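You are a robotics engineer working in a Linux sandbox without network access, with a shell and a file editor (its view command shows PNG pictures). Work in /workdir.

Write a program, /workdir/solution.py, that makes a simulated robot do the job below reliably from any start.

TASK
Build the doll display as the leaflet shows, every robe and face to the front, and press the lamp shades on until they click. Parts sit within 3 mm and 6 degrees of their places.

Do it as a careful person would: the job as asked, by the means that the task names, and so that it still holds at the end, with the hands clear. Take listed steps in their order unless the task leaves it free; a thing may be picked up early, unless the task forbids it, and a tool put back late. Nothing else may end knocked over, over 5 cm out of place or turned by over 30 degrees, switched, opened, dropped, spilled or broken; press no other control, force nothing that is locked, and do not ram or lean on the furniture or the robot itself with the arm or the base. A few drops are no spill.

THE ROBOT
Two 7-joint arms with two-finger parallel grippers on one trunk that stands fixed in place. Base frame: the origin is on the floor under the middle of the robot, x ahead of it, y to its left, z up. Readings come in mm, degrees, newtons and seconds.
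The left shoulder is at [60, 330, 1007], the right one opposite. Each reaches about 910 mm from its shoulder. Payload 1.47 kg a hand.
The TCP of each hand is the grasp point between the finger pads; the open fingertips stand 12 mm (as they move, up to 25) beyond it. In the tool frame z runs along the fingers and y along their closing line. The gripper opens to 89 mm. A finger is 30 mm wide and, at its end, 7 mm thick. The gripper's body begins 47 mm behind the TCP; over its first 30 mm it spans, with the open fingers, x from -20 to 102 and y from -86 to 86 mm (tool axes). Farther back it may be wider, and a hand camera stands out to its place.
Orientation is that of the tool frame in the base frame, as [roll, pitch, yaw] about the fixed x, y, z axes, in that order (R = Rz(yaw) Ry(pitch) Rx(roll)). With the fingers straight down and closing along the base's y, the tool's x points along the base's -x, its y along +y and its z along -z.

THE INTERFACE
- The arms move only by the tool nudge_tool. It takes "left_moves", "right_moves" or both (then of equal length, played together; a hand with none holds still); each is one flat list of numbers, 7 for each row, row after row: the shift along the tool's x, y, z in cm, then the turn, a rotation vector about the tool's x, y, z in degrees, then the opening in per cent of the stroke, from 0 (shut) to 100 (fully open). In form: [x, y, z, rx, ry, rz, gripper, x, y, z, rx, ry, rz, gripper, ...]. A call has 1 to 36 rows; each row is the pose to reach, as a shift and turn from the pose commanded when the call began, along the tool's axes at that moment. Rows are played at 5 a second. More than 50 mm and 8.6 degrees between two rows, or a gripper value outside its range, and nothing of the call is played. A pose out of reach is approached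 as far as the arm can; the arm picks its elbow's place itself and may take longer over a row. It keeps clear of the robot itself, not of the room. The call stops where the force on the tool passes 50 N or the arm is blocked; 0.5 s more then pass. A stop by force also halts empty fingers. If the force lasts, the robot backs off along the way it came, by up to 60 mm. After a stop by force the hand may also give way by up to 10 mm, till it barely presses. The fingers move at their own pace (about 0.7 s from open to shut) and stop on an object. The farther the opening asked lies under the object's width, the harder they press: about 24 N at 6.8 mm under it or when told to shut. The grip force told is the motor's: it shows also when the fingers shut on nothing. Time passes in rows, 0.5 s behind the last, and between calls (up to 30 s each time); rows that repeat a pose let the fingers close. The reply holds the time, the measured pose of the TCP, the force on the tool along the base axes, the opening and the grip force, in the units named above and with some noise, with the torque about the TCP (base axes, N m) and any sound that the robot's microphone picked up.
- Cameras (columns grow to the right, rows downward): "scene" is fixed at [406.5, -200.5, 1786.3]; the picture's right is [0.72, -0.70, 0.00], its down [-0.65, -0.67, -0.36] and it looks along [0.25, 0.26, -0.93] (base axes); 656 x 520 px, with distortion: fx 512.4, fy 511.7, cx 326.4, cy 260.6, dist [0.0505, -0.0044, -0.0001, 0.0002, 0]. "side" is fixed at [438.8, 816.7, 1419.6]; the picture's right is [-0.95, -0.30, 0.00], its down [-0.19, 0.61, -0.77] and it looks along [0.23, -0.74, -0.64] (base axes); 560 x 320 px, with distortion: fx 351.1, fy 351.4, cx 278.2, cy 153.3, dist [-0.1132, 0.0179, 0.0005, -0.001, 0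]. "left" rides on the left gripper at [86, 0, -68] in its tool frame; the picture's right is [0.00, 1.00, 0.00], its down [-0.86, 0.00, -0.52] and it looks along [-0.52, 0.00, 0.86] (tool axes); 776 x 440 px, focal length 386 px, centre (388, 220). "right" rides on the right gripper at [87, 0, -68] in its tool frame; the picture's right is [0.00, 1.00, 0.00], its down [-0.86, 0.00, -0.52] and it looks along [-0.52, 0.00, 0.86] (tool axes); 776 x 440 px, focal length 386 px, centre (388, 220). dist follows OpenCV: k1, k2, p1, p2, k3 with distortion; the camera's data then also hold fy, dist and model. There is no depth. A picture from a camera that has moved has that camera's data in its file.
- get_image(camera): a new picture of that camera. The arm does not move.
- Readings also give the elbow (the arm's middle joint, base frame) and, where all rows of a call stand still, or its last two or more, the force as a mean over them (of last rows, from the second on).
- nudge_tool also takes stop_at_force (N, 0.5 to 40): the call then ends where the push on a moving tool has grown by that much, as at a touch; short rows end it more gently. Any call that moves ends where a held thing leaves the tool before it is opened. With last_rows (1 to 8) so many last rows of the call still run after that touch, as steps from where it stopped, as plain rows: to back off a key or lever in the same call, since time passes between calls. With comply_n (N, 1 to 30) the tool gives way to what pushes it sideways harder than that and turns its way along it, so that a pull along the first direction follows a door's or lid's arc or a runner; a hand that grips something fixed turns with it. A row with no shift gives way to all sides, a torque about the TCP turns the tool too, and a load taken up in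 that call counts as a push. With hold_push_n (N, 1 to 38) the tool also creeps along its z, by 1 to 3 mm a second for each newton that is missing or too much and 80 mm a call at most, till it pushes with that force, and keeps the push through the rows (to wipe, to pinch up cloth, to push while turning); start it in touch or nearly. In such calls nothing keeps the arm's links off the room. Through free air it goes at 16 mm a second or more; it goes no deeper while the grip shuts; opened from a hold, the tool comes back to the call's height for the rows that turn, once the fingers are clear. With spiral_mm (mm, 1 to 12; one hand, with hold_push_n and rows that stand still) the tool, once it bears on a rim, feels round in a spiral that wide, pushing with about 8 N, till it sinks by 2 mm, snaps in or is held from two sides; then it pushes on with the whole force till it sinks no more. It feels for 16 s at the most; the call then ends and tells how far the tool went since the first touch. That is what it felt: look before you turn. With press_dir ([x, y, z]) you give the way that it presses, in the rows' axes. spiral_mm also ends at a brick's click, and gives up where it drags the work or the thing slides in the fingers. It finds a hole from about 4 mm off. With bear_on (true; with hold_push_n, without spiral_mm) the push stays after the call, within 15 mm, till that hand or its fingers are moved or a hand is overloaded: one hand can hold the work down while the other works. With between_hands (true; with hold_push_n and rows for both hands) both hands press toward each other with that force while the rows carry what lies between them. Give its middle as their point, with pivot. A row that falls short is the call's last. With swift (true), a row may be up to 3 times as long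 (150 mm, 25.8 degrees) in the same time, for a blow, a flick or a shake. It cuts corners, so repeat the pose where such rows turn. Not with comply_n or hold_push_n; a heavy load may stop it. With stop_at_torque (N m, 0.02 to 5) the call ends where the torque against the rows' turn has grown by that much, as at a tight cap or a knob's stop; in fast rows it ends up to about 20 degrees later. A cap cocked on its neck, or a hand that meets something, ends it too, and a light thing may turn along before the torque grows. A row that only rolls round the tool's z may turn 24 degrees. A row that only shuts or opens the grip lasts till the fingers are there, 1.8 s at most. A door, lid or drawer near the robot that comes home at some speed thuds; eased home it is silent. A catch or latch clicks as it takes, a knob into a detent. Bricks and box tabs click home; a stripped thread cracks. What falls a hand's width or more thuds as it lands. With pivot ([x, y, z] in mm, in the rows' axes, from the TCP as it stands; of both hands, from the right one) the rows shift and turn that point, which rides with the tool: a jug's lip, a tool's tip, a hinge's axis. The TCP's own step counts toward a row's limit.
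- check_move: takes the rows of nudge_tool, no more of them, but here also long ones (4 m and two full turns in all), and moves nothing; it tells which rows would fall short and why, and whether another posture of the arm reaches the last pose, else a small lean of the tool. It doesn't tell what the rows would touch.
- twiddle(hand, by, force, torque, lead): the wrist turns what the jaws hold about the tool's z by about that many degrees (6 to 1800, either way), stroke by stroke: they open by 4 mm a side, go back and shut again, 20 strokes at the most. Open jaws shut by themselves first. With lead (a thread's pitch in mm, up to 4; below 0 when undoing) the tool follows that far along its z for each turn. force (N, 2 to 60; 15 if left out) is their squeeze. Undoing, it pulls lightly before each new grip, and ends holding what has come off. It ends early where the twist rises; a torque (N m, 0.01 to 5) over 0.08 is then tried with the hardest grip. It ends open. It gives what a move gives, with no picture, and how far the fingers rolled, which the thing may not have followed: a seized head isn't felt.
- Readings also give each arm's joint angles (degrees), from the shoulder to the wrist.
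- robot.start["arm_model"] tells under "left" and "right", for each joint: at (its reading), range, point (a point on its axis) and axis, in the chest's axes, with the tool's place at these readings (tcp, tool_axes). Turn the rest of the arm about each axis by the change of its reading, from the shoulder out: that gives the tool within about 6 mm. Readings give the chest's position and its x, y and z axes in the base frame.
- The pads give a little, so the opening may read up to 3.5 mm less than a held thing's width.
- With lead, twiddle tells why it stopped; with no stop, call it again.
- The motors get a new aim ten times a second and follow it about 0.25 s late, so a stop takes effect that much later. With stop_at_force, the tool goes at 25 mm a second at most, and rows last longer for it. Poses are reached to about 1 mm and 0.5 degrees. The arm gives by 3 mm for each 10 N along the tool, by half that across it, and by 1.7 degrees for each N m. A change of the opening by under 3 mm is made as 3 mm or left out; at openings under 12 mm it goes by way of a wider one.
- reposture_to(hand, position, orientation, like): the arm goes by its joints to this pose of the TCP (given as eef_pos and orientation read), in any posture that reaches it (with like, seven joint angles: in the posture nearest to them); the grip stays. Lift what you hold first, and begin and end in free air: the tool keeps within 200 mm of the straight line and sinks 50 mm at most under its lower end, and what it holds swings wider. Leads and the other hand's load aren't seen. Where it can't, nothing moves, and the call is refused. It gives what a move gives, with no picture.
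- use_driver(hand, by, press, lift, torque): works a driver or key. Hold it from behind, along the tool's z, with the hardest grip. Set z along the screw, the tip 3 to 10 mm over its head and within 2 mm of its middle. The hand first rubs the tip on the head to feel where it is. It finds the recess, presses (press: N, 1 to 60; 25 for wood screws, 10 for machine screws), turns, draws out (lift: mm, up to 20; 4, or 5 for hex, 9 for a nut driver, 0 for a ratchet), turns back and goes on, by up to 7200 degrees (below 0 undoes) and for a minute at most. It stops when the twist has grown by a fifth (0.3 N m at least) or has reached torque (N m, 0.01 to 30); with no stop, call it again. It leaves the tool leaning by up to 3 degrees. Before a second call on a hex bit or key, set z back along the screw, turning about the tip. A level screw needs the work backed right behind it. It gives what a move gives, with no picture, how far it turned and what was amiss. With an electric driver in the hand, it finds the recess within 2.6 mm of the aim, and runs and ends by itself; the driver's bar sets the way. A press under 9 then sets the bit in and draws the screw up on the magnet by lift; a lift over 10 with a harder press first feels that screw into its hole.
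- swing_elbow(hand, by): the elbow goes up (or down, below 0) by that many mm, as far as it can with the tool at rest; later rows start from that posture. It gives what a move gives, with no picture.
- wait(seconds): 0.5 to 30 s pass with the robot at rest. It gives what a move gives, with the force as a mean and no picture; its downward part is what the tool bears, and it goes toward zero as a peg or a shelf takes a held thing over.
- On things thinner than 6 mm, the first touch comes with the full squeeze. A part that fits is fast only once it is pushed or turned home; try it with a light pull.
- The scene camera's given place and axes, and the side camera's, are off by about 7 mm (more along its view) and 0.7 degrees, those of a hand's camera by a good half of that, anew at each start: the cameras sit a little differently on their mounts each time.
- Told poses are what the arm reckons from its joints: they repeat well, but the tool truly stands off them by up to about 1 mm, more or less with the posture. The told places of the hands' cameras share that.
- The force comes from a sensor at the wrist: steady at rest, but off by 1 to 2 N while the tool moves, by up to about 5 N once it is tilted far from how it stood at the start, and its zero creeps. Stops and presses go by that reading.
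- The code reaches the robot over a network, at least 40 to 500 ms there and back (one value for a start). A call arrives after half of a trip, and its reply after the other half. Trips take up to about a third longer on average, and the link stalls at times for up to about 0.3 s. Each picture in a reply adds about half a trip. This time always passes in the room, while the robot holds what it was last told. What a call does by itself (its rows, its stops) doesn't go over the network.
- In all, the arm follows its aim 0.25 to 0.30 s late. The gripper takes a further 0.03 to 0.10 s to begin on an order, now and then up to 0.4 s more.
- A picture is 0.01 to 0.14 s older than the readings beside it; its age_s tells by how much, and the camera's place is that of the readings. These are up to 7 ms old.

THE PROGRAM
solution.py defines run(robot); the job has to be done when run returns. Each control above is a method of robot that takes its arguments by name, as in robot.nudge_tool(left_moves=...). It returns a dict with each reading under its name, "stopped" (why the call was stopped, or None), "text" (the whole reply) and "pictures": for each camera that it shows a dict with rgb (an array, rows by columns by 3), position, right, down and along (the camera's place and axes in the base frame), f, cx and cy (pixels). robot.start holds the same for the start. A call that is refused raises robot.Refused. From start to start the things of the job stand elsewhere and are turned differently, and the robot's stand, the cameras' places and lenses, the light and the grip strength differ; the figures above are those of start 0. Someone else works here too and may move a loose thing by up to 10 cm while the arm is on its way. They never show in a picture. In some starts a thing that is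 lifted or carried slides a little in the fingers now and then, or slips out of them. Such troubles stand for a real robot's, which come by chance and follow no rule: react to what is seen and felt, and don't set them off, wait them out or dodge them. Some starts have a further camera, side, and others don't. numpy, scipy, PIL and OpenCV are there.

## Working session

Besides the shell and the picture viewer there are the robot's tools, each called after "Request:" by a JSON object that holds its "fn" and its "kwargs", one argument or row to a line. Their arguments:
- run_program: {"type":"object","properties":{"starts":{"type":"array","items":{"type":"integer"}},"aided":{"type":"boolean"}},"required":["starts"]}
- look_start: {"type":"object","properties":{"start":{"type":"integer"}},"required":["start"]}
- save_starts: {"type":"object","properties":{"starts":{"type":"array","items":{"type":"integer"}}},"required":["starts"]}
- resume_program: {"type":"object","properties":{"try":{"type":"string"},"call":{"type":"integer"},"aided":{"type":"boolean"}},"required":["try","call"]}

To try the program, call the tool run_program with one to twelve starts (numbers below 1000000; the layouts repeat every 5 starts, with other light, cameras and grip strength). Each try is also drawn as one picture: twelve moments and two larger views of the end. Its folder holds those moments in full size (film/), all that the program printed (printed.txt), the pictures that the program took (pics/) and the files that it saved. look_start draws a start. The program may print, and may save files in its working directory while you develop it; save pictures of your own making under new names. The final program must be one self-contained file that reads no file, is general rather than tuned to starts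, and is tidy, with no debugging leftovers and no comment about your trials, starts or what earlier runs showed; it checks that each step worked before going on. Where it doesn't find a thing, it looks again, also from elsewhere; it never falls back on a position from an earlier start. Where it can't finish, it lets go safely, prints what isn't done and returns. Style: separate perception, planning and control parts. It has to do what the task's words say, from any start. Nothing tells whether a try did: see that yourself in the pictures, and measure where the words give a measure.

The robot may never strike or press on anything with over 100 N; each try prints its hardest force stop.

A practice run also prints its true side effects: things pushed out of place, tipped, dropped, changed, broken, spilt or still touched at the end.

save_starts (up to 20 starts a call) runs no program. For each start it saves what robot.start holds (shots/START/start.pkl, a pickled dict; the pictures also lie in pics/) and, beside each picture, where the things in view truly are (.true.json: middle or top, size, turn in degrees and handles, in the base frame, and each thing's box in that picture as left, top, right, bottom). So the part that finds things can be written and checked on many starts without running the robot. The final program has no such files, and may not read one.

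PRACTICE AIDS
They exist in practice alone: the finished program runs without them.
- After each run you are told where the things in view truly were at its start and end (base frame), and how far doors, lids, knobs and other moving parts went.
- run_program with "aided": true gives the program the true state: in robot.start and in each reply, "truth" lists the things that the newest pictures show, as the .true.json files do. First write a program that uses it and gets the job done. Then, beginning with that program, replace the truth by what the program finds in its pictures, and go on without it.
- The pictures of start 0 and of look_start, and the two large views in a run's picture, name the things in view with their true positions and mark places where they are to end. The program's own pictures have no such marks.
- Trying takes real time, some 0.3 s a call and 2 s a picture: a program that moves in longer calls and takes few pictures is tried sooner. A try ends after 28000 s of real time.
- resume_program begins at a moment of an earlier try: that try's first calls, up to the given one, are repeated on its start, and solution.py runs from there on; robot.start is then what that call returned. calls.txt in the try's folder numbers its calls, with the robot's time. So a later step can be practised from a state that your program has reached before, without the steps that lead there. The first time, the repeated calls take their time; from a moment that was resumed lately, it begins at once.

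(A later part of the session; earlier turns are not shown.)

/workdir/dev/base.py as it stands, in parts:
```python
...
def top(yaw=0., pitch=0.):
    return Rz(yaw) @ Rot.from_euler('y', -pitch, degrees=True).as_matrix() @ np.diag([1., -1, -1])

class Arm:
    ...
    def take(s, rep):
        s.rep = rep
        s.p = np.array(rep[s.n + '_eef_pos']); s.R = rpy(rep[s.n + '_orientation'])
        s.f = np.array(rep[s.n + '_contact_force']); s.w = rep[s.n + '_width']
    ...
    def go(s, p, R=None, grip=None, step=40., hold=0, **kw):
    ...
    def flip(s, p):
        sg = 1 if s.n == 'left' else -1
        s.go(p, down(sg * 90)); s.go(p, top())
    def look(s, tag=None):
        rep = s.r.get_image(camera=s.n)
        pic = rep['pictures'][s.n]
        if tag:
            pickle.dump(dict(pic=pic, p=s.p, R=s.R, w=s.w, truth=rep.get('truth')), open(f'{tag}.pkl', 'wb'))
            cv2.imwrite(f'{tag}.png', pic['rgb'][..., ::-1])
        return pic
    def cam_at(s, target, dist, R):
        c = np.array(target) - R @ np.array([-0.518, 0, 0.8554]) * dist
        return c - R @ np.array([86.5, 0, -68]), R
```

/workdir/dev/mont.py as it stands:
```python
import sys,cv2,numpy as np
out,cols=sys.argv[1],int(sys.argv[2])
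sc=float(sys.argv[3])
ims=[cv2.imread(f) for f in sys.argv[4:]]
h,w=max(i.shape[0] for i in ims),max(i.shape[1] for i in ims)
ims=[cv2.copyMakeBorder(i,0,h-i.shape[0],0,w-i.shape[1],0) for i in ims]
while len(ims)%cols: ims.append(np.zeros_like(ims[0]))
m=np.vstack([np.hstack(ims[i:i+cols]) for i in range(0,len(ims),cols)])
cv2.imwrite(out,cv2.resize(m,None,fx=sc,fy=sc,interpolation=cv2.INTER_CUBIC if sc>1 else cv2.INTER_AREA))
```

View /tmp/a.png

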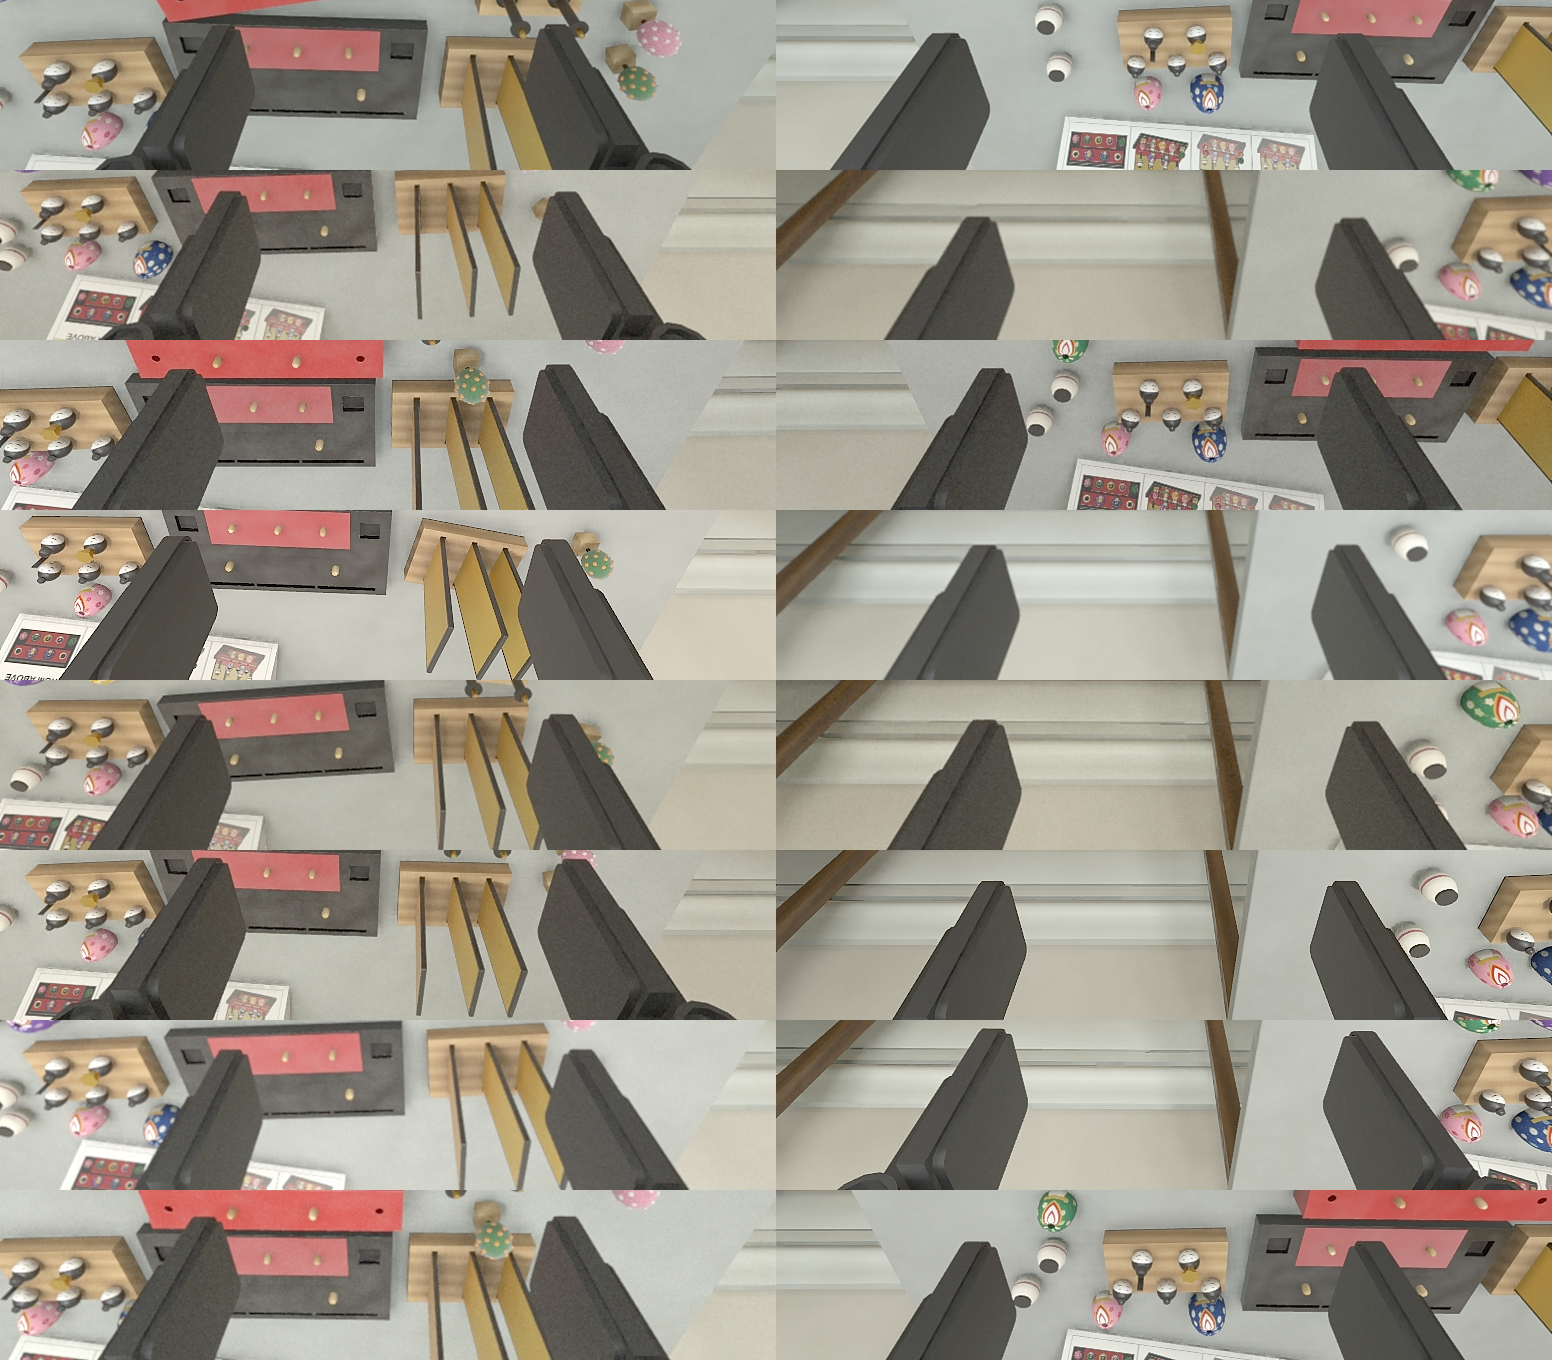

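View /tmp/b.png

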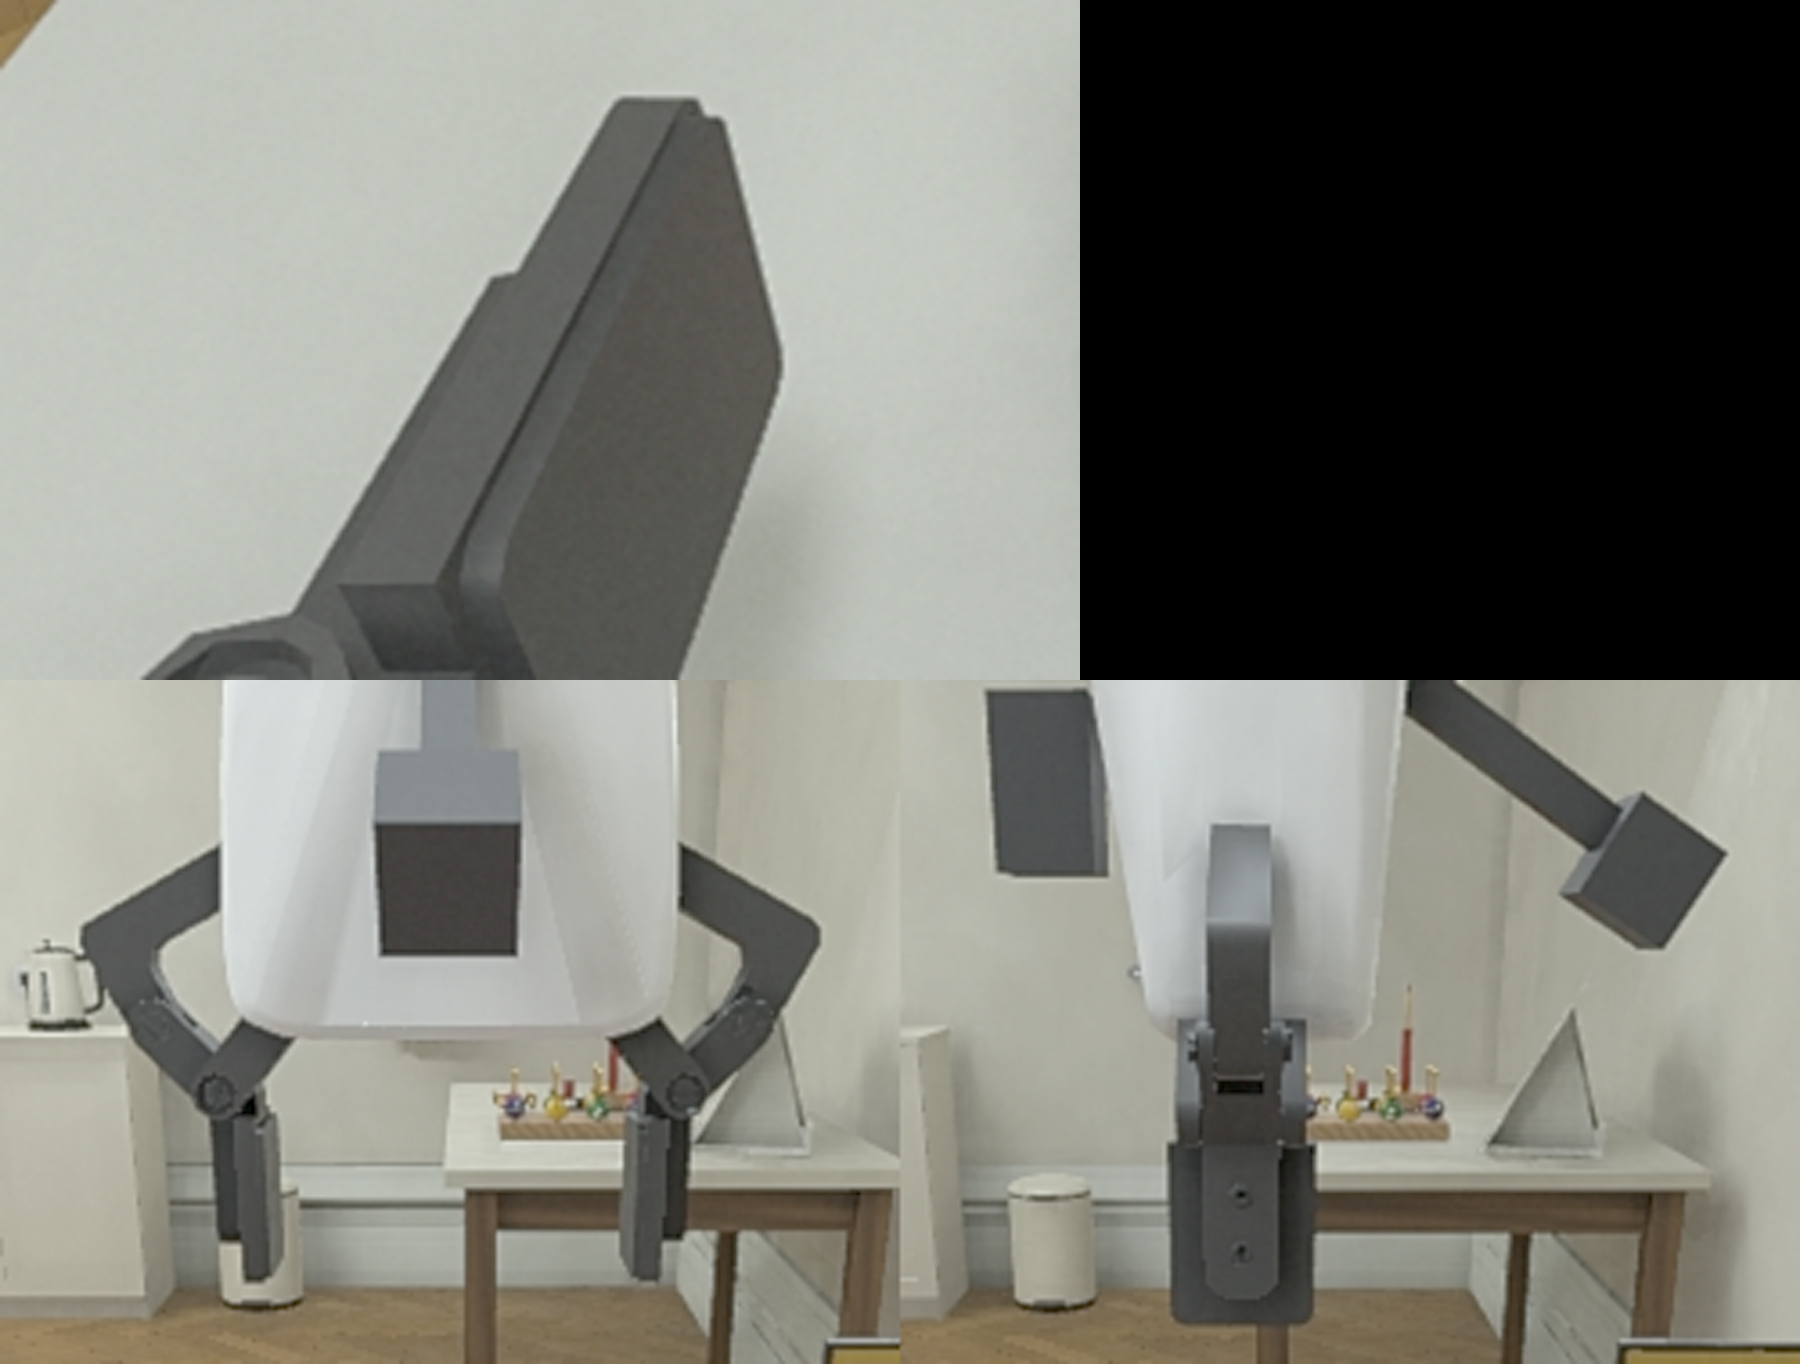

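```bash
cd /workdir; cat > dev/e2.py <<'E'
def run(robot):
    T = robot.start['truth']
    def where(n, k=0): return np.array([t for t in T if n in t['name']][k]['centre'])
    R_ = Arm(robot, 'right'); L_ = Arm(robot, 'left')
    L_.go([450,330,1050]); R_.go([450,-330,1050])
    L_.flip([450,330,1050]); R_.flip([450,-330,1050])
    def views(A, tag, V, zmin):
        for i,(tg,dist,az,t) in enumerate(V):
            p,R=A.cam_at(tg,dist,top(az,t))
            if p[2]<zmin: p=p-R@np.array([-0.518,0,0.8554])*(zmin-p[2])/-(R@np.array([-0.518,0,0.8554]))[2]
            A.go(p,R,hold=2)
            A.look(f'{tag}{i}')
    views(R_,'rs',[([740,-260,740],400,0,40),([600,-260,740],400,0,31),([680,-60,740],400,15,40)],950)
    d=where('dais'); h=where('bare',2)+[-25,0,0]
    views(R_,'rd',[(d,270,10,45),(d,270,50,40),(d,270,25,65),(d+[-60,-40,0],270,-10,35)],930)
    views(R_,'rh',[(h,180,-20,45),(h,170,10,70),(h,170,40,55),(h,170,10,31)],850)
    views(R_,'rb',[(where('blue')+[0,-45,0],170,15,50),(where('blue')+[0,-45,0],200,0,75)],850)
    R_.go([600,-250,900],top(0,40))
    views(R_,'rp',[(where('purple'),160,0,31),(where('purple'),170,30,55),(where('purple'),170,-30,60),([700,-400,760],180,-10,50),([700,-400,760],180,10,70)],835)
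    R_.go([450,-400,1050],top(0,20))
    views(L_,'ls',[([740,330,740],420,0,40),([600,330,740],420,0,31),([660,100,740],420,-15,40)],1000)
    s=where('step')
    views(L_,'ld',[(d,270,-10,45),(d,270,-60,35),(d,270,-25,65),(d,260,10,35),(s,270,-10,31),(s,270,-70,40),(s,270,-10,65)],950)
    st=where('stem')+[0,-25,0]; lf=where('leaf',1)+[0,0,50]
    views(L_,'ll',[(lf,200,-80,45),(lf,200,0,50),(lf,200,70,45)],960)
    L_.go([520,350,960],top(0,45))
    views(L_,'lt',[(st,190,0,45),(st,200,-20,70),(st+[40,120,0],230,20,60),(st+[40,120,0],240,-10,31)],870)
    L_.go([520,350,1000],top(0,45))
    for t in (30,45,60):
        L_.go([600,100,1000],top(-90,t))
        for x in (750,760,770,780):
            dd=L_.R.T@(np.array([x,60,790])-L_.p)/10
            r=robot.check_move(left_moves=[*map(float,dd),0,0,0,100])
            print(t,x,r['text'][:300].replace('\n',' | '), list(r.keys()))
E
cat dev/base.py dev/e2.py > solution.py
```

```text
(no output)
```

Request:
{"fn": "run_program", "kwargs": {
  "starts": [0],
  "aided": true
}}

```text
start 0: the program ran to its end; ended at 127 s after 95 calls; force stops 0; side effects: none; picture: runs/004_start0/film.png
truly, at the start (base frame, mm): black dais middle [715.0, 64.0, 755.0], turned -92.0 degrees; red step middle [560.0, 69.0, 765.0], turned -80.0 degrees; gold screen leaf middle [724.0, 365.0, 823.0], turned -2.0 degrees; gold screen leaf middle [723.0, 320.0, 823.0], turned -2.0 degrees; gold screen leaf middle [722.0, 267.0, 823.0], turned -2.0 degrees; blue doll body middle [823.0, -136.0, 763.0], turned -93.0 degrees; tall-hatted doll head middle [694.0, -215.0, 779.0], turned -94.0 degrees; purple doll body middle [571.0, -243.0, 763.0], turned -109.0 degrees; crowned doll head middle [690.0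, -159.0, 773.0], turned -76.0 degrees; pink doll body middle [827.0, -226.0, 760.0], turned -59.0 degrees; bare doll head middle [747.0, -240.0, 771.0], turned -103.0 degrees; yellow doll body middle [557.0, -154.0, 760.0], turned -117.0 degrees; bare doll head middle [741.0, -128.0, 771.0], turned -67.0 degrees; green doll body middle [551.0, -315.0, 760.0], turned -94.0 degrees; bare doll head middle [744.0, -184.0, 771.0], turned -85.0 degrees; black lamp stem middle [594.0, 355.0, 785.0], turned -90.0 degrees
truly, at the end (base frame, mm): black dais middle [715.0, 64.0, 755.0], turned -92.0 degrees; red step middle [560.0, 69.0, 765.0], turned -80.0 degrees; gold screen leaf middle [724.0, 365.0, 823.0], turned -2.0 degrees; gold screen leaf middle [723.0, 320.0, 823.0], turned -2.0 degrees; gold screen leaf middle [722.0, 267.0, 823.0], turned -2.0 degrees; blue doll body middle [823.0, -136.0, 763.0], turned -93.0 degrees; tall-hatted doll head middle [694.0, -215.0, 779.0], turned -94.0 degrees; purple doll body middle [571.0, -243.0, 763.0], turned -109.0 degrees; crowned doll head middle [690.0, -159.0, 773.0], turned -76.0 degrees; pink doll body middle [827.0, -226.0, 760.0], turned -59.0 degrees; bare doll head middle [747.0, -240.0, 771.0], turned -103.0 degrees; yellow doll body middle [557.0, -154.0, 760.0], turned -117.0 degrees; bare doll head middle [741.0, -128.0, 771.0], turned -67.0 degrees; green doll body middle [551.0, -315.0, 760.0], turned -94.0 degrees; bare doll head middle [744.0, -184.0, 771.0], turned -85.0 degrees; black lamp stem middle [594.0, 355.0, 785.0], turned -90.0 degrees
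short left [537. 133. 950.] [535.5 131.2 948.1] [-37.4, 93.5, 119.2, 107.5, 93.1, -79.7, -175.4]
short left [712. 380. 960.] [395.4 101.  949.9] [-18.6, 43.3, 88.0, 159.8, 58.4, -93.3, -37.6]
short left [520 350 960] [520.1 348.2 960.9] [154.1, 18.6, -145.7, 150.6, 79.0, 2.3, -66.4]
30 750 every row is in reach ['stopped', 'text', 'every row is in reach', 'truth', 'pictures']
30 760 every row is in reach ['stopped', 'text', 'every row is in reach', 'truth', 'pictures']
30 770 left hand would fall short: row 1 (row 1: joint 1 at its end (1 is at the shoulder); short by 9.0 mm and 0.0 degrees; another posture of the arm reaches the last pose) ['stopped', 'text', 'left hand would fall short', 'truth', 'pictures']
30 780 left hand would fall short: row 1 (row 1: joint 1 at its end (1 is at the shoulder); short by 20.0 mm and 0.0 degrees; no clear posture reaches the last pose from here; it does with the tool turned by [0.0, -26.0, 15.0] degrees about the base axes) ['stopped', 'text', 'left hand would fall short', 'truth', 'pictures']
45 750 every row is in reach ['stopped', 'text', 'every row is in reach', 'truth', 'pictures']
45 760 every row is in reach ['stopped', 'text', 'every row is in reach', 'truth', 'pictures']
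45 770 every row is in reach ['stopped', 'text', 'every row is in reach', 'truth', 'pictures']
45 780 left hand would fall short: row 1 (row 1: joint 1 at its end (1 is at the shoulder); short by 7.0 mm and 0.0 degrees; no clear posture reaches the last pose from here; it does with the tool turned by [0.0, -11.0, 11.0] degrees about the base axes) ['stopped', 'text', 'left hand would fall short', 'truth', 'pictures']
60 750 every row is in reach ['stopped', 'text', 'every row is in reach', 'truth', 'pictures']
60 760 every row is in reach ['stopped', 'text', 'every row is in reach', 'truth', 'pictures']
60 770 every row is in reach ['stopped', 'text', 'every row is in reach', 'truth', 'pictures']
60 780 left hand would fall short: row 1 (row 1: joint 1 at its end (1 is at the shoulder); short by 4.0 mm and 0.0 degrees; no clear posture reaches the last pose from here; it does with the tool turned by [0.0, -7.0, 13.0] degrees about the base axes) ['stopped', 'text', 'left hand would fall short', 'truth', 'pictures']
```

```bash
cd /workdir/runs/004_start0; python3 ../../dev/mont.py /tmp/a.png 4 0.6 rs?.png rd?.png rh?.png rb?.png rp?.png ls?.png ld?.png ll?.png lt?.png
```

```text
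(no output)
```

View /tmp/a.png

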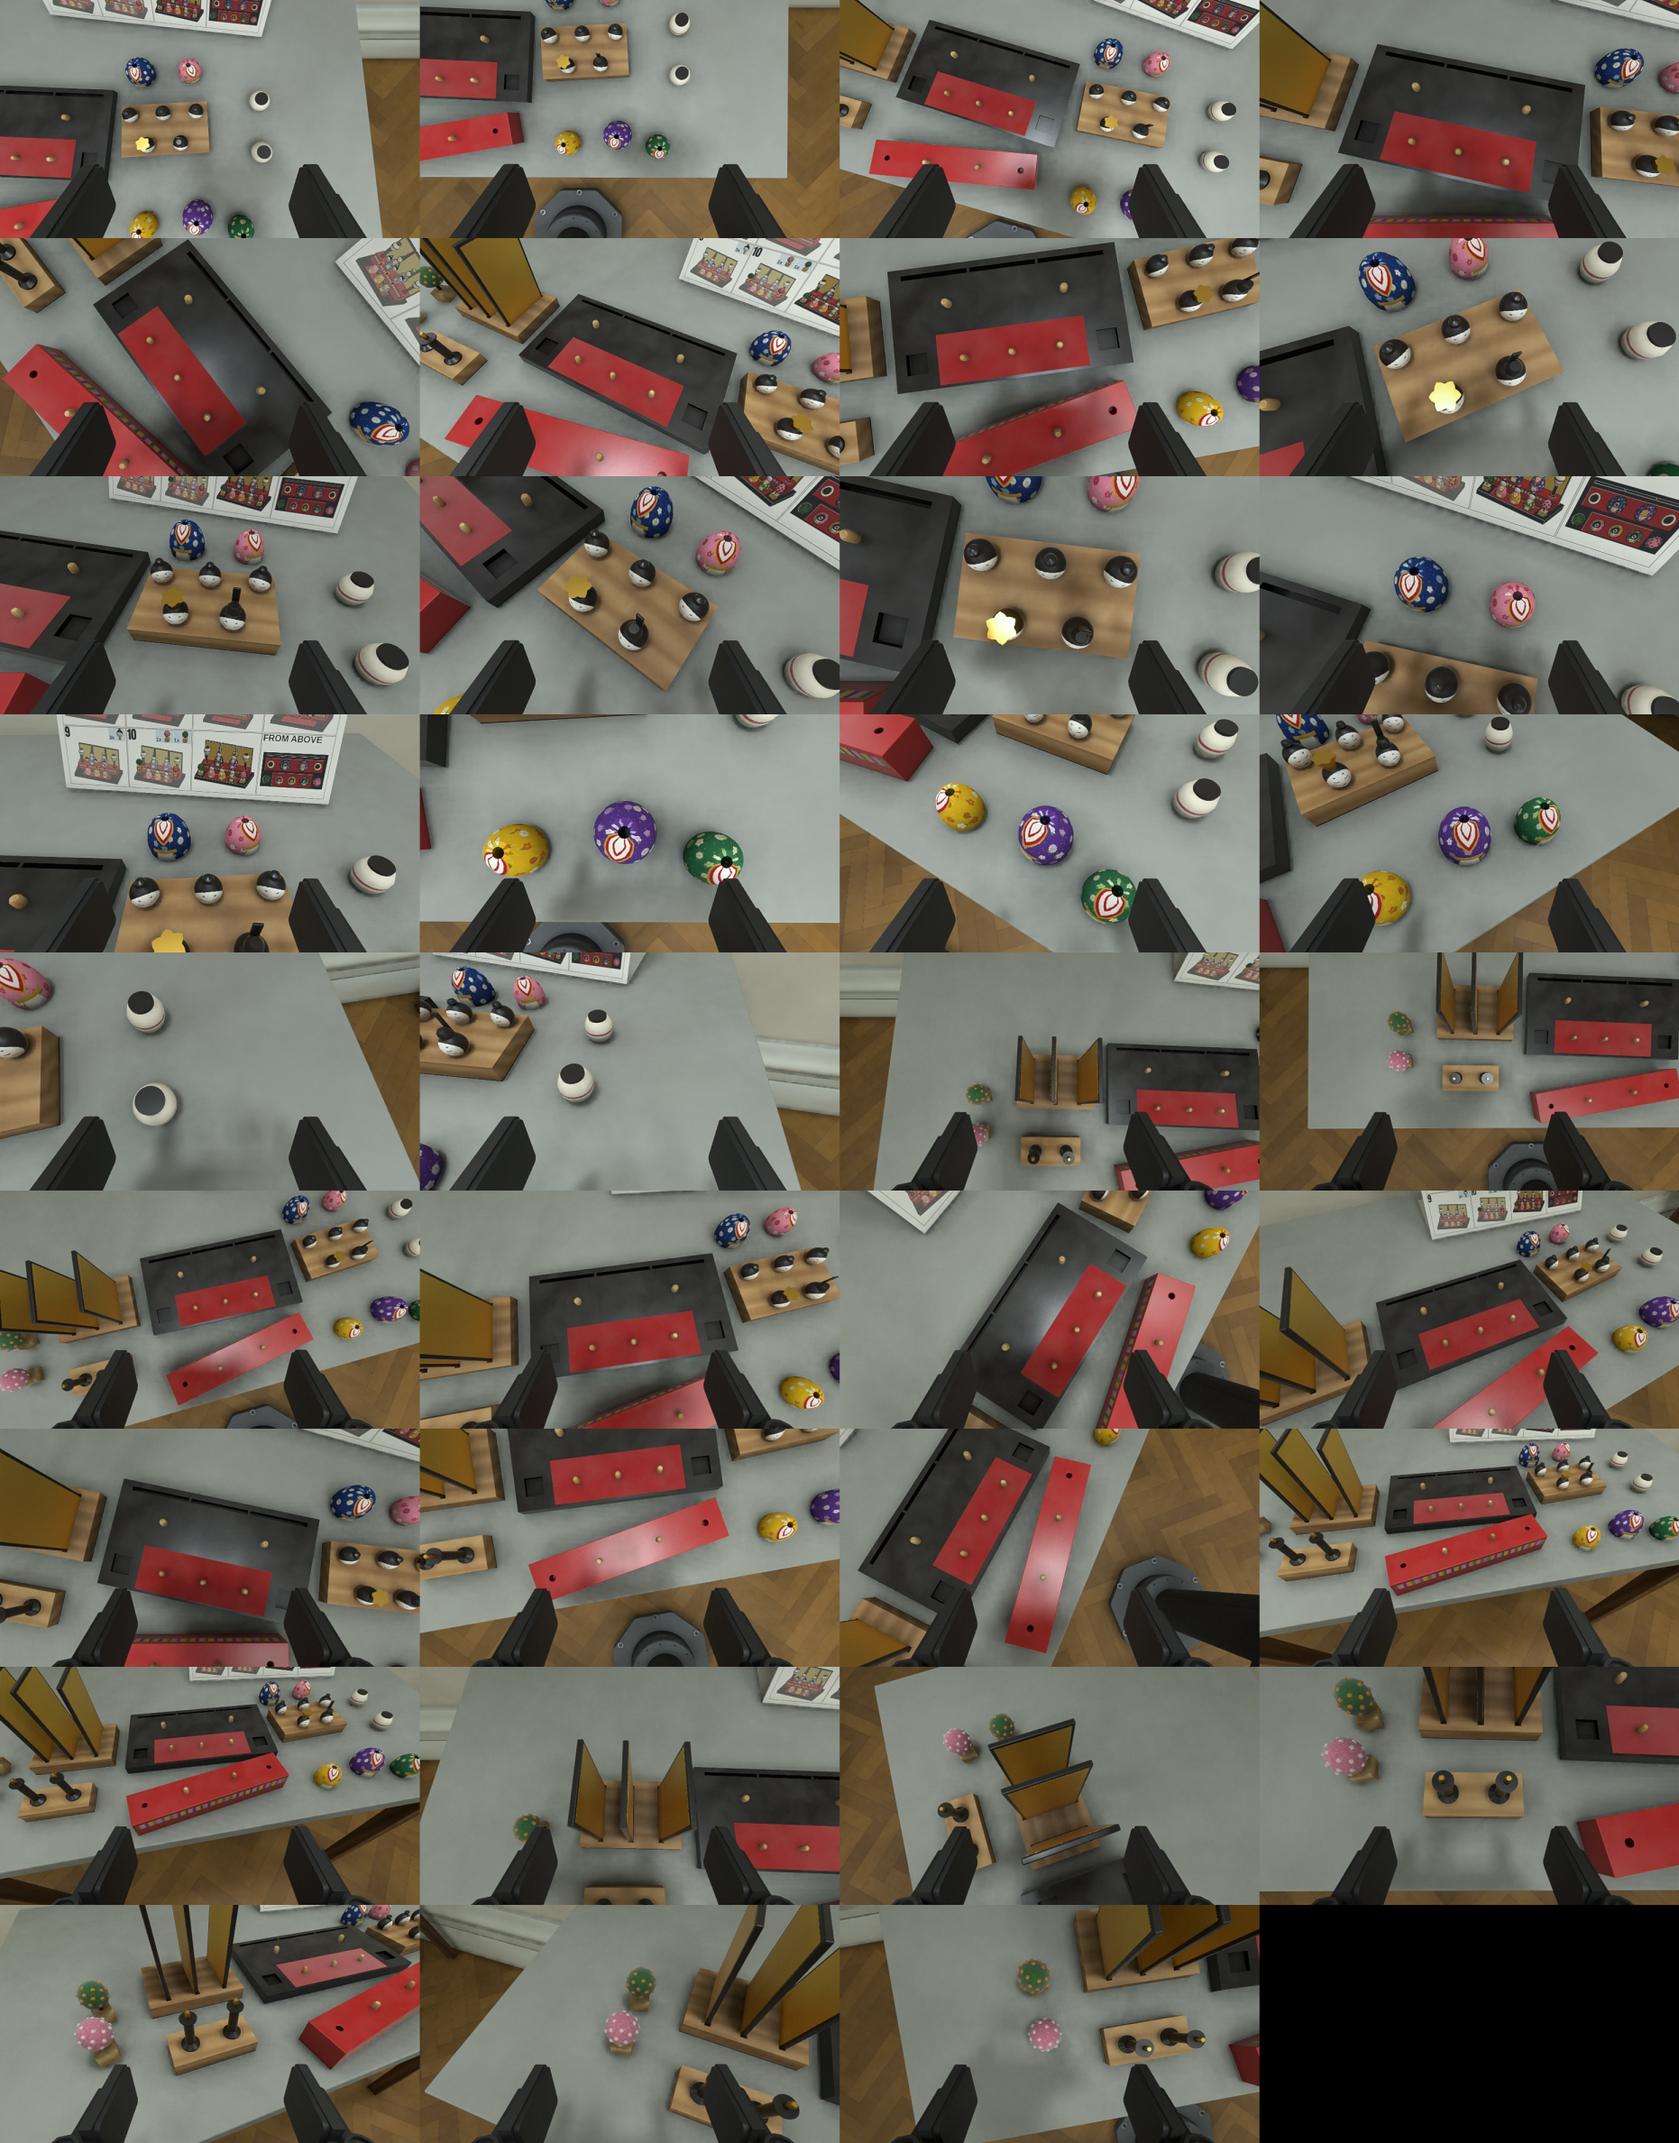

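```bash
cd /workdir; cat > dev/kin.py <<'E'
class Chain:
    """Kinematics of one arm, from the model that the robot tells."""
    EASE = np.array([0.15, 0.15, 1.0, 0.0, 0.7, 0.1, 0.25])

    def __init__(self, start, hand):
        model = start['arm_model'][hand]
        chest, axes = np.array(start['chest position']), np.array(start['chest axes']).T
        self.at = np.radians(model['at'])
        self.points = np.array(model['point']) @ axes.T + chest
        self.axes = np.array(model['axis']) @ axes.T
        self.axes /= np.linalg.norm(self.axes, axis=1, keepdims=True)
        self.tcp = axes @ np.array(model['tcp']) + chest
        self.tool = Rotation.from_matrix(axes @ np.array(model['tool_axes']).T).as_matrix()
        self.low, self.high = np.radians(model['range']).T
        self.low[3] = np.radians(28)
        self.cross = [np.cross(np.eye(3), a) for a in self.axes]
        self.shoulder = self.points[0]

    def forward(self, q):
        """TCP, tool axes, and each joint's point and axis at joint angles q (radians)."""
        R, t, points, axes = np.eye(3), np.zeros(3), [], []
        for point, axis, K, angle in zip(self.points, self.axes, self.cross, q - self.at):
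            points.append(R @ point + t)
            axes.append(R @ axis)
            turn = np.eye(3) + np.sin(angle) * K + (1 - np.cos(angle)) * K @ K
            R, t = R @ turn, R @ (point - turn @ point) + t
        return R @ self.tcp + t, R @ self.tool, np.array(points), np.array(axes)

    def strain(self, q):
        """Residuals that grow with an awkward posture, and their slopes."""
        margin = np.radians([25, 20, 25, 14, 25, 20, 25])
        over = np.maximum(q - self.high + margin, 0) + np.minimum(q - self.low - margin, 0)
        return np.r_[self.EASE * q, 6 * over], np.r_[np.diag(self.EASE), np.diag(6. * (over != 0))]

    def solve(self, p, R, seed, rounds=40):
        """The least awkward posture near seed for a tool pose, and how far it misses in mm."""
        q = np.array(seed, float)
        for _ in range(rounds):
            tcp, tool, points, axes = self.forward(q)
            miss = np.r_[p - tcp, 300 * Rotation.from_matrix(R @ tool.T).as_rotvec()]
            jac = np.r_[np.cross(axes, tcp - points).T, 300 * axes.T]
            strain, slope = self.strain(q)
            step = np.linalg.solve(jac.T @ jac + slope.T @ slope + 1.0 * np.eye(7), jac.T @ miss - slope.T @ strain)
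            size = np.abs(step).max()
            q = np.clip(q + step * min(1, 0.25 / size), self.low, self.high)
            if size < 2e-3:
                break
        return q, float(np.linalg.norm(miss))
E
cat > dev/t_kin.py <<'E'
import sys,time; sys.path.insert(0,'dev')
from base import *
Rotation=Rot
exec(open('dev/kin.py').read())
d=pickle.load(open('shots/0/start.pkl','rb'))
np.set_printoptions(precision=0,suppress=True)
for hand,L in (('right',[([823,-136,775],15,35),([760,107,830],25,45),([760,177,870],20,50),([760,177,870],36,45),([760,177,870],0,50),([570,-243,775],0,45),([570,-243,775],30,45),([570,-243,775],-30,45),([550,-110,775],-20,45),([690,-390,775],0,50),([690,125,785],0,45),([690,125,785],30,45)]),
   ('left',[([560,60,790],-90,45),([760,60,800],-90,45),([760,60,800],-85,45),([760,60,800],-95,45),([724,365,890],-90,45),([724,267,890],90,45),([755,365,890],-103,45),([803,-42,890],0,45),([803,-42,890],0,55),([594,355,800],0,45),([540,330,800],0,45),([760,-50,840],-30,45),([690,-70,785],0,45),([640,480,775],30,45)])):
    c=Chain(d,hand)
    for p,az,t in L:
        t0=time.time()
        q,m=c.solve(np.array(p,float),top(az,t),np.radians([0,20,0,110,0,30,0]))
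        _,_,P,_=c.forward(q)
        print(hand,p,az,t,np.degrees(q),'miss %.2f'%m,'elbow',P[3],'wrist',P[4],'%.0fms'%(1e3*(time.time()-t0)))
E
python3 dev/t_kin.py
```

```text
right [823, -136, 775] 15 35 [14. 60.  1. 73. -0. 12. -1.] miss 0.00 elbow [ 332. -263. 1110.] wrist [ 626. -187.  934.] 3ms
right [760, 107, 830] 25 45 [37. 61. -8. 68. -5.  7. 16.] miss 0.00 elbow [ 289. -165. 1104.] wrist [564.  -8. 953.] 3ms
right [760, 177, 870] 20 50 [ 44.  69. -15.  48. -15.  17.  37.] miss 0.00 elbow [ 281. -139. 1065.] wrist [561.  56. 982.] 3ms
right [760, 177, 870] 36 45 [36. 69.  0. 46. -0. 20.  0.] miss 0.00 elbow [ 297. -159. 1063.] wrist [575.  43. 991.] 3ms
right [760, 177, 870] 0 50 [ 51.  77. -30.  33. -11.  38.  59.] miss 139.40 elbow [ 268. -118. 1028.] wrist [ 534.  110. 1001.] 8ms
right [570, -243, 775] 0 45 [ 21.  31.  -4. 146.  17. -41.   1.] miss 0.00 elbow [ 243. -263. 1232.] wrist [ 342. -245.  896.] 3ms
right [570, -243, 775] 30 45 [-15.  32.  10. 142. -36. -37.  -1.] miss 0.00 elbow [ 257. -373. 1227.] wrist [ 372. -356.  896.] 5ms
right [570, -243, 775] -30 45 [ 81.  50. -54. 139.  28. -10.  46.] miss 0.01 elbow [ 141.  -96. 1173.] wrist [ 359. -185.  912.] 5ms
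right [550, -110, 775] -20 45 [ 95.  53. -58. 134.  18.  -3.  59.] miss 0.00 elbow [  81.  -75. 1159.] wrist [ 338. -102.  922.] 5ms
right [690, -390, 775] 0 50 [-12.  42.   4. 123. -10. -35.   0.] miss 0.00 elbow [ 292. -377. 1188.] wrist [ 452. -390.  875.] 3ms
right [690, 125, 785] 0 45 [ 58.  62. -29.  74. -26.  18.  74.] miss 0.00 elbow [ 229. -104. 1103.] wrist [501.  52. 945.] 4ms
right [690, 125, 785] 30 45 [ 44.  57. -10.  84.   1.  -6.  11.] miss 0.00 elbow [ 265. -147. 1122.] wrist [500.  -1. 907.] 3ms
left [560, 60, 790] -90 45 [  -0.   32.   19.  114.   60.   39. -125.] miss 0.00 elbow [ 259.  314. 1228.] wrist [498. 204. 995.] 5ms
left [760, 60, 800] -90 45 [  2.  70.  18.  48.  32.  61. -98.] miss 0.00 elbow [ 351.  303. 1063.] wrist [685. 227. 982.] 3ms
left [760, 60, 800] -85 45 [  1.  65.  20.  57.  33.  53. -96.] miss 0.00 elbow [ 347.  309. 1086.] wrist [670. 221. 981.] 4ms
left [760, 60, 800] -95 45 [  1.  79.  30.  33.  17.  69. -94.] miss 0.24 elbow [ 356.  301. 1019.] wrist [699. 236. 979.] 3ms
left [724, 365, 890] -90 45 [ -24.   57.   14.   52.   31.   85. -112.] miss 0.00 elbow [ 316.  430. 1122.] wrist [ 653.  520. 1084.] 3ms
left [724, 267, 890] 90 45 [ 25.  61. -14.  45. -30.  89. 112.] miss 0.00 elbow [ 320.  220. 1103.] wrist [ 653.  112. 1084.] 3ms
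left [755, 365, 890] -103 45 [ 28. 118. 141.  28.  49. 176.  34.] miss 778.26 elbow [291. 171. 906.] wrist [558. -36. 810.] 8ms
left [803, -42, 890] 0 45 [ 38.  60. -17.  58. -22.  27.  51.] miss 0.00 elbow [ 288.  169. 1111.] wrist [ 595.   17. 1031.] 2ms
left [803, -42, 890] 0 55 [ 47.  61. -31.  66. -28.  14.  66.] miss 0.00 elbow [ 270.  147. 1112.] wrist [ 583.   27. 1006.] 4ms
left [594, 355, 800] 0 45 [ -6.  26.   2. 145.  -5. -36.   0.] miss 0.00 elbow [ 236.  348. 1247.] wrist [366. 355. 921.] 3ms
left [540, 330, 800] 0 45 [ -0.  22.   0. 155.  -0. -42.  -0.] miss 0.08 elbow [ 218.  330. 1259.] wrist [312. 330. 921.] 1ms
left [760, -50, 840] -30 45 [27. 53.  2. 80.  0.  2. -3.] miss 0.00 elbow [ 297.  208. 1140.] wrist [561.  61. 961.] 3ms
left [690, -70, 785] 0 45 [ 63.  59. -37.  87. -15.   8.  65.] miss 0.06 elbow [ 212.  101. 1121.] wrist [493.  -1. 937.] 2ms
left [640, 480, 775] 30 45 [  7.  39. -13. 128.  27. -28.   1.] miss 0.00 elbow [ 283.  313. 1204.] wrist [442. 367. 896.] 4ms
```

```bash
cd /workdir; cat > dev/e3.py <<'E'
Rotation=Rot
def run(robot):
    np.set_printoptions(precision=1,suppress=True)
    T = robot.start['truth']
    def where(n, k=0): return np.array([t for t in T if n in t['name']][k]['centre'])
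    R_ = Arm(robot, 'right'); L_ = Arm(robot, 'left')
    for A in (R_,L_): A.c=Chain(robot.start,A.n)
    def post(A,p,R):
        q,m=A.c.solve(np.array(p,float),R,np.radians([0,20,0,110,0,30,0]))
        if m>1: print('unreach',p); return
        t0=A.rep['time']
        try:
            rep=robot.reposture_to(hand=A.n,position=[float(v) for v in p],orientation=[float(v) for v in Rot.from_matrix(R).as_euler('xyz',degrees=True)],like=[float(v) for v in np.degrees(q)])
        except robot.Refused as e:
            print('refused',e); return
        A.take(rep)
        print(A.n[0],'dt %.1f'%(rep['time']-t0),'ep',A.p-p,'er %.1f'%np.degrees(Rot.from_matrix(R.T@A.R).magnitude()),'dq',np.array(rep[A.n+'_joint angles'])-np.degrees(q),rep['stopped'] or '', [k for k in rep if k not in robot.start and 'allow' not in k])
    post(L_,[480,330,1050],top(0,20)); post(R_,[480,-330,1050],top(0,20))
    def views(A, tag, V, zmin):
        for i,(tg,dist,az,t) in enumerate(V):
            p,R=A.cam_at(tg,dist,top(az,t))
            if p[2]<zmin: p=p-R@np.array([-0.518,0,0.8554])*(zmin-p[2])/-(R@np.array([-0.518,0,0.8554]))[2]
            post(A,p,R)
            A.look(f'{tag}{i}')
    views(R_,'rs',[([740,-260,740],400,0,40),([600,-260,740],400,0,31),([680,-60,740],400,15,40)],950)
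    d=where('dais'); h=where('bare',2)+[-25,0,0]
    views(R_,'rd',[(d,270,10,45),(d,270,70,40),(d,270,25,65),(d+[-60,-40,0],270,-20,35)],930)
    views(R_,'rh',[(h,180,-20,45),(h,170,10,75),(h,170,40,55)],860)
    views(R_,'rb',[(where('blue')+[0,-45,0],180,15,55)],860)
    views(R_,'rp',[(where('purple'),180,10,55),([700,-400,760],190,-10,60)],850)
    post(R_,[450,-400,1050],top(0,20))
    views(L_,'ls',[([740,330,740],420,0,40),([600,330,740],420,0,31),([660,100,740],420,-15,40)],1000)
    s=where('step')
    views(L_,'ld',[(d,270,-10,45),(d,270,-70,35),(d,270,-25,65),(d,260,15,35),(s,270,-90,45)],950)
    st=where('stem')+[0,-25,0]; lf=where('leaf',1)+[0,0,50]
    views(L_,'ll',[(lf,200,-80,45),(lf,200,0,50),(lf,200,70,45)],970)
    views(L_,'lt',[(st,200,-20,60),(st+[40,120,0],240,20,60)],920)
E
cat dev/base.py dev/kin.py dev/e3.py > solution.py
```

```text
(no output)
```

Request:
{"fn": "run_program", "kwargs": {
  "starts": [1],
  "aided": true
}}

```text
start 1: the program ran to its end; ended at 86 s after 55 calls; force stops 0; side effects: none; picture: runs/005_start1/film.png
truly, at the start (base frame, mm): black dais middle [729.0, 48.0, 755.0], turned -88.0 degrees; red step middle [563.0, 41.0, 765.0], turned -97.0 degrees; gold screen leaf middle [702.0, 354.0, 823.0], turned 4.0 degrees; gold screen leaf middle [705.0, 309.0, 823.0], turned 4.0 degrees; gold screen leaf middle [709.0, 256.0, 823.0], turned 4.0 degrees; blue doll body middle [822.0, -155.0, 763.0], turned -72.0 degrees; tall-hatted doll head middle [694.0, -243.0, 779.0], turned -94.0 degrees; purple doll body middle [614.0, -245.0, 763.0], turned -119.0 degrees; crowned doll head middle [691.0, -187.0, 773.0], turned -76.0 degrees; pink doll body middle [814.0, -265.0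, 760.0], turned -77.0 degrees; bare doll head middle [748.0, -268.0, 771.0], turned -103.0 degrees; yellow doll body middle [558.0, -162.0, 760.0], turned -117.0 degrees; bare doll head middle [741.0, -156.0, 771.0], turned -67.0 degrees; green doll body middle [624.0, -327.0, 760.0], turned -97.0 degrees; bare doll head middle [745.0, -212.0, 771.0], turned -85.0 degrees; black lamp stem middle [568.0, 281.0, 785.0], turned -109.0 degrees
truly, at the end (base frame, mm): black dais middle [729.0, 48.0, 755.0], turned -88.0 degrees; red step middle [563.0, 41.0, 765.0], turned -97.0 degrees; gold screen leaf middle [702.0, 354.0, 823.0], turned 4.0 degrees; gold screen leaf middle [705.0, 309.0, 823.0], turned 4.0 degrees; gold screen leaf middle [709.0, 256.0, 823.0], turned 4.0 degrees; blue doll body middle [822.0, -155.0, 763.0], turned -72.0 degrees; tall-hatted doll head middle [694.0, -243.0, 779.0], turned -94.0 degrees; purple doll body middle [614.0, -245.0, 763.0], turned -119.0 degrees; crowned doll head middle [691.0, -187.0, 773.0], turned -76.0 degrees; pink doll body middle [814.0, -265.0, 760.0], turned -77.0 degrees; bare doll head middle [748.0, -268.0, 771.0], turned -103.0 degrees; yellow doll body middle [558.0, -162.0, 760.0], turned -117.0 degrees; bare doll head middle [741.0, -156.0, 771.0], turned -67.0 degrees; green doll body middle [624.0, -327.0, 760.0], turned -97.0 degrees; bare doll head middle [745.0, -212.0, 771.0], turned -85.0 degrees; black lamp stem middle [568.0, 281.0, 785.0], turned -109.0 degrees
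l dt 3.8 ep [-0.4  0.2  0.4] er 0.1 dq [ 1.1 -0.1 -0.9 -0.1 -0.8  0.2  0.6]  []
r dt 7.3 ep [0.1 0.5 0.3] er 0.3 dq [ 0.2  0.2 -0.1 -0.3 -0.   0.3 -0.1]  []
r dt 1.6 ep [ 0.3 -0.1 -0.3] er 0.3 dq [-1.1  0.2  1.2 -0.3 -0.2  0.5  0.3]  []
r dt 1.6 ep [-0.1  0.7 -0.2] er 0.3 dq [ 0.8  0.  -0.7 -0.  -0.8 -0.   0.7]  []
r dt 1.5 ep [0.2 0.5 0.3] er 0.2 dq [-11.6   0.   11.7  -0.1  -0.    0.1  -0.1]  []
r dt 2.1 ep [ 0.4 -0.4  0. ] er 0.4 dq [ 0.5  0.2 -0.5 -0.1  0.1  0.4  0.2]  []
r dt 3.9 ep [-0.2  0.1 -0.4] er 0.3 dq [-0.2 -0.   0.4  0.2 -0.  -0.5  0. ]  []
r dt 2.8 ep [-0.4 -0.4  0. ] er 0.3 dq [-0.6 -0.2  0.8 -0.   0.7  0.3 -0.9]  []
r dt 2.9 ep [ 0.4 -0.1  0.1] er 0.4 dq [ 0.2  0.  -0.3  0.1 -0.2 -0.4 -0.1]  []
r dt 2.1 ep [-0.  -0.4 -0.5] er 0.4 dq [-0.3 -0.2  0.6  0.   2.5 -0.2 -2.4]  []
r dt 2.8 ep [-0.3  0.  -0.6] er 0.2 dq [-0.  -0.2 -0.1  0.1 -0.1  0.3  0.1]  []
r dt 2.8 ep [-0.2 -0.3  0.8] er 0.2 dq [-0.1 -0.3  0.4  0.1  1.4  0.4 -1. ]  []
r dt 2.5 ep [0.5 0.5 0.8] er 0.3 dq [-0.2  0.1  0.2 -0.1 -0.3 -0.2 -0.2]  []
r dt 2.2 ep [-0.7 -0.2  0.4] er 0.4 dq [-2.5  0.   2.3  0.1 -0.2 -0.2 -0.7]  []
r dt 2.2 ep [0.2 0.9 0. ] er 0.2 dq [ 1.2 -0.2 -1.  -0.  -0.1  0.5  0.4]  []
r dt 4.1 ep [0.3 0.6 0.3] er 0.2 dq [ 1.5  0.  -1.2 -0.1 -0.7  0.   0.7]  []
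l dt 40.1 ep [ 0.3  0.1 -0.4] er 0.5 dq [ 1.1  0.1 -1.2 -0.4 -0.2  0.7 -0. ]  []
l dt 1.5 ep [-0.4  0.4 -0.2] er 0.4 dq [ 1.1 -0.2 -1.1  0.4 -0.3 -0.6  0.2]  []
l dt 2.2 ep [0.1 0.5 0.5] er 0.3 dq [-1.7 -0.1  1.5 -0.1  0.8  0.3 -0.5]  []
l dt 2.1 ep [ 0.2  0.9 -0.4] er 0.1 dq [-0.5 -0.   0.4  0.1 -0.2  0.   0.1]  []
l dt 4.6 ep [ 0.  -0.1  0.3] er 0.1 dq [-1.4  0.2  1.8 -0.  -1.2 -0.2  0.6]  []
l dt 3.0 ep [-0.1 -0.3 -0.3] er 0.3 dq [-1.5  0.1  1.9  0.1  1.  -0.3 -1. ]  []
l dt 2.8 ep [0.1 0.2 0.2] er 0.2 dq [ 1.1  0.1 -1.3  0.1  0.9 -0.2 -0.3]  []
l dt 4.7 ep [ 0.5 -0.2 -0.1] er 0.2 dq [-1.4  0.1  1.6 -0.  -0.2 -0.3  0.3]  []
l dt 2.0 ep [-0.1 -0.2 -0.2] er 0.1 dq [ 0.   0.  -0.   0.1  0.1 -0.  -0.1]  []
l dt 2.9 ep [-0.1 -0.2  0.4] er 0.3 dq [-2.8 -0.1  3.2 -0.1  1.6 -0.  -1.8]  []
l dt 3.7 ep [-0.1 -0.9  0.7] er 0.1 dq [ 0.6 -0.  -0.8  0.1  0.4 -0.2 -0.4]  []
l dt 5.9 ep [-0.2  0.4 -0.1] er 0.2 dq [-2.7 -0.6  2.7  0.3 -0.8  0.9  1.8]  []
l dt 6.5 ep [ 0.4 -0.2  0.1] er 0.3 dq [ 0.6  0.  -0.8 -0.2  0.7 -0.1 -0.9]  []
```

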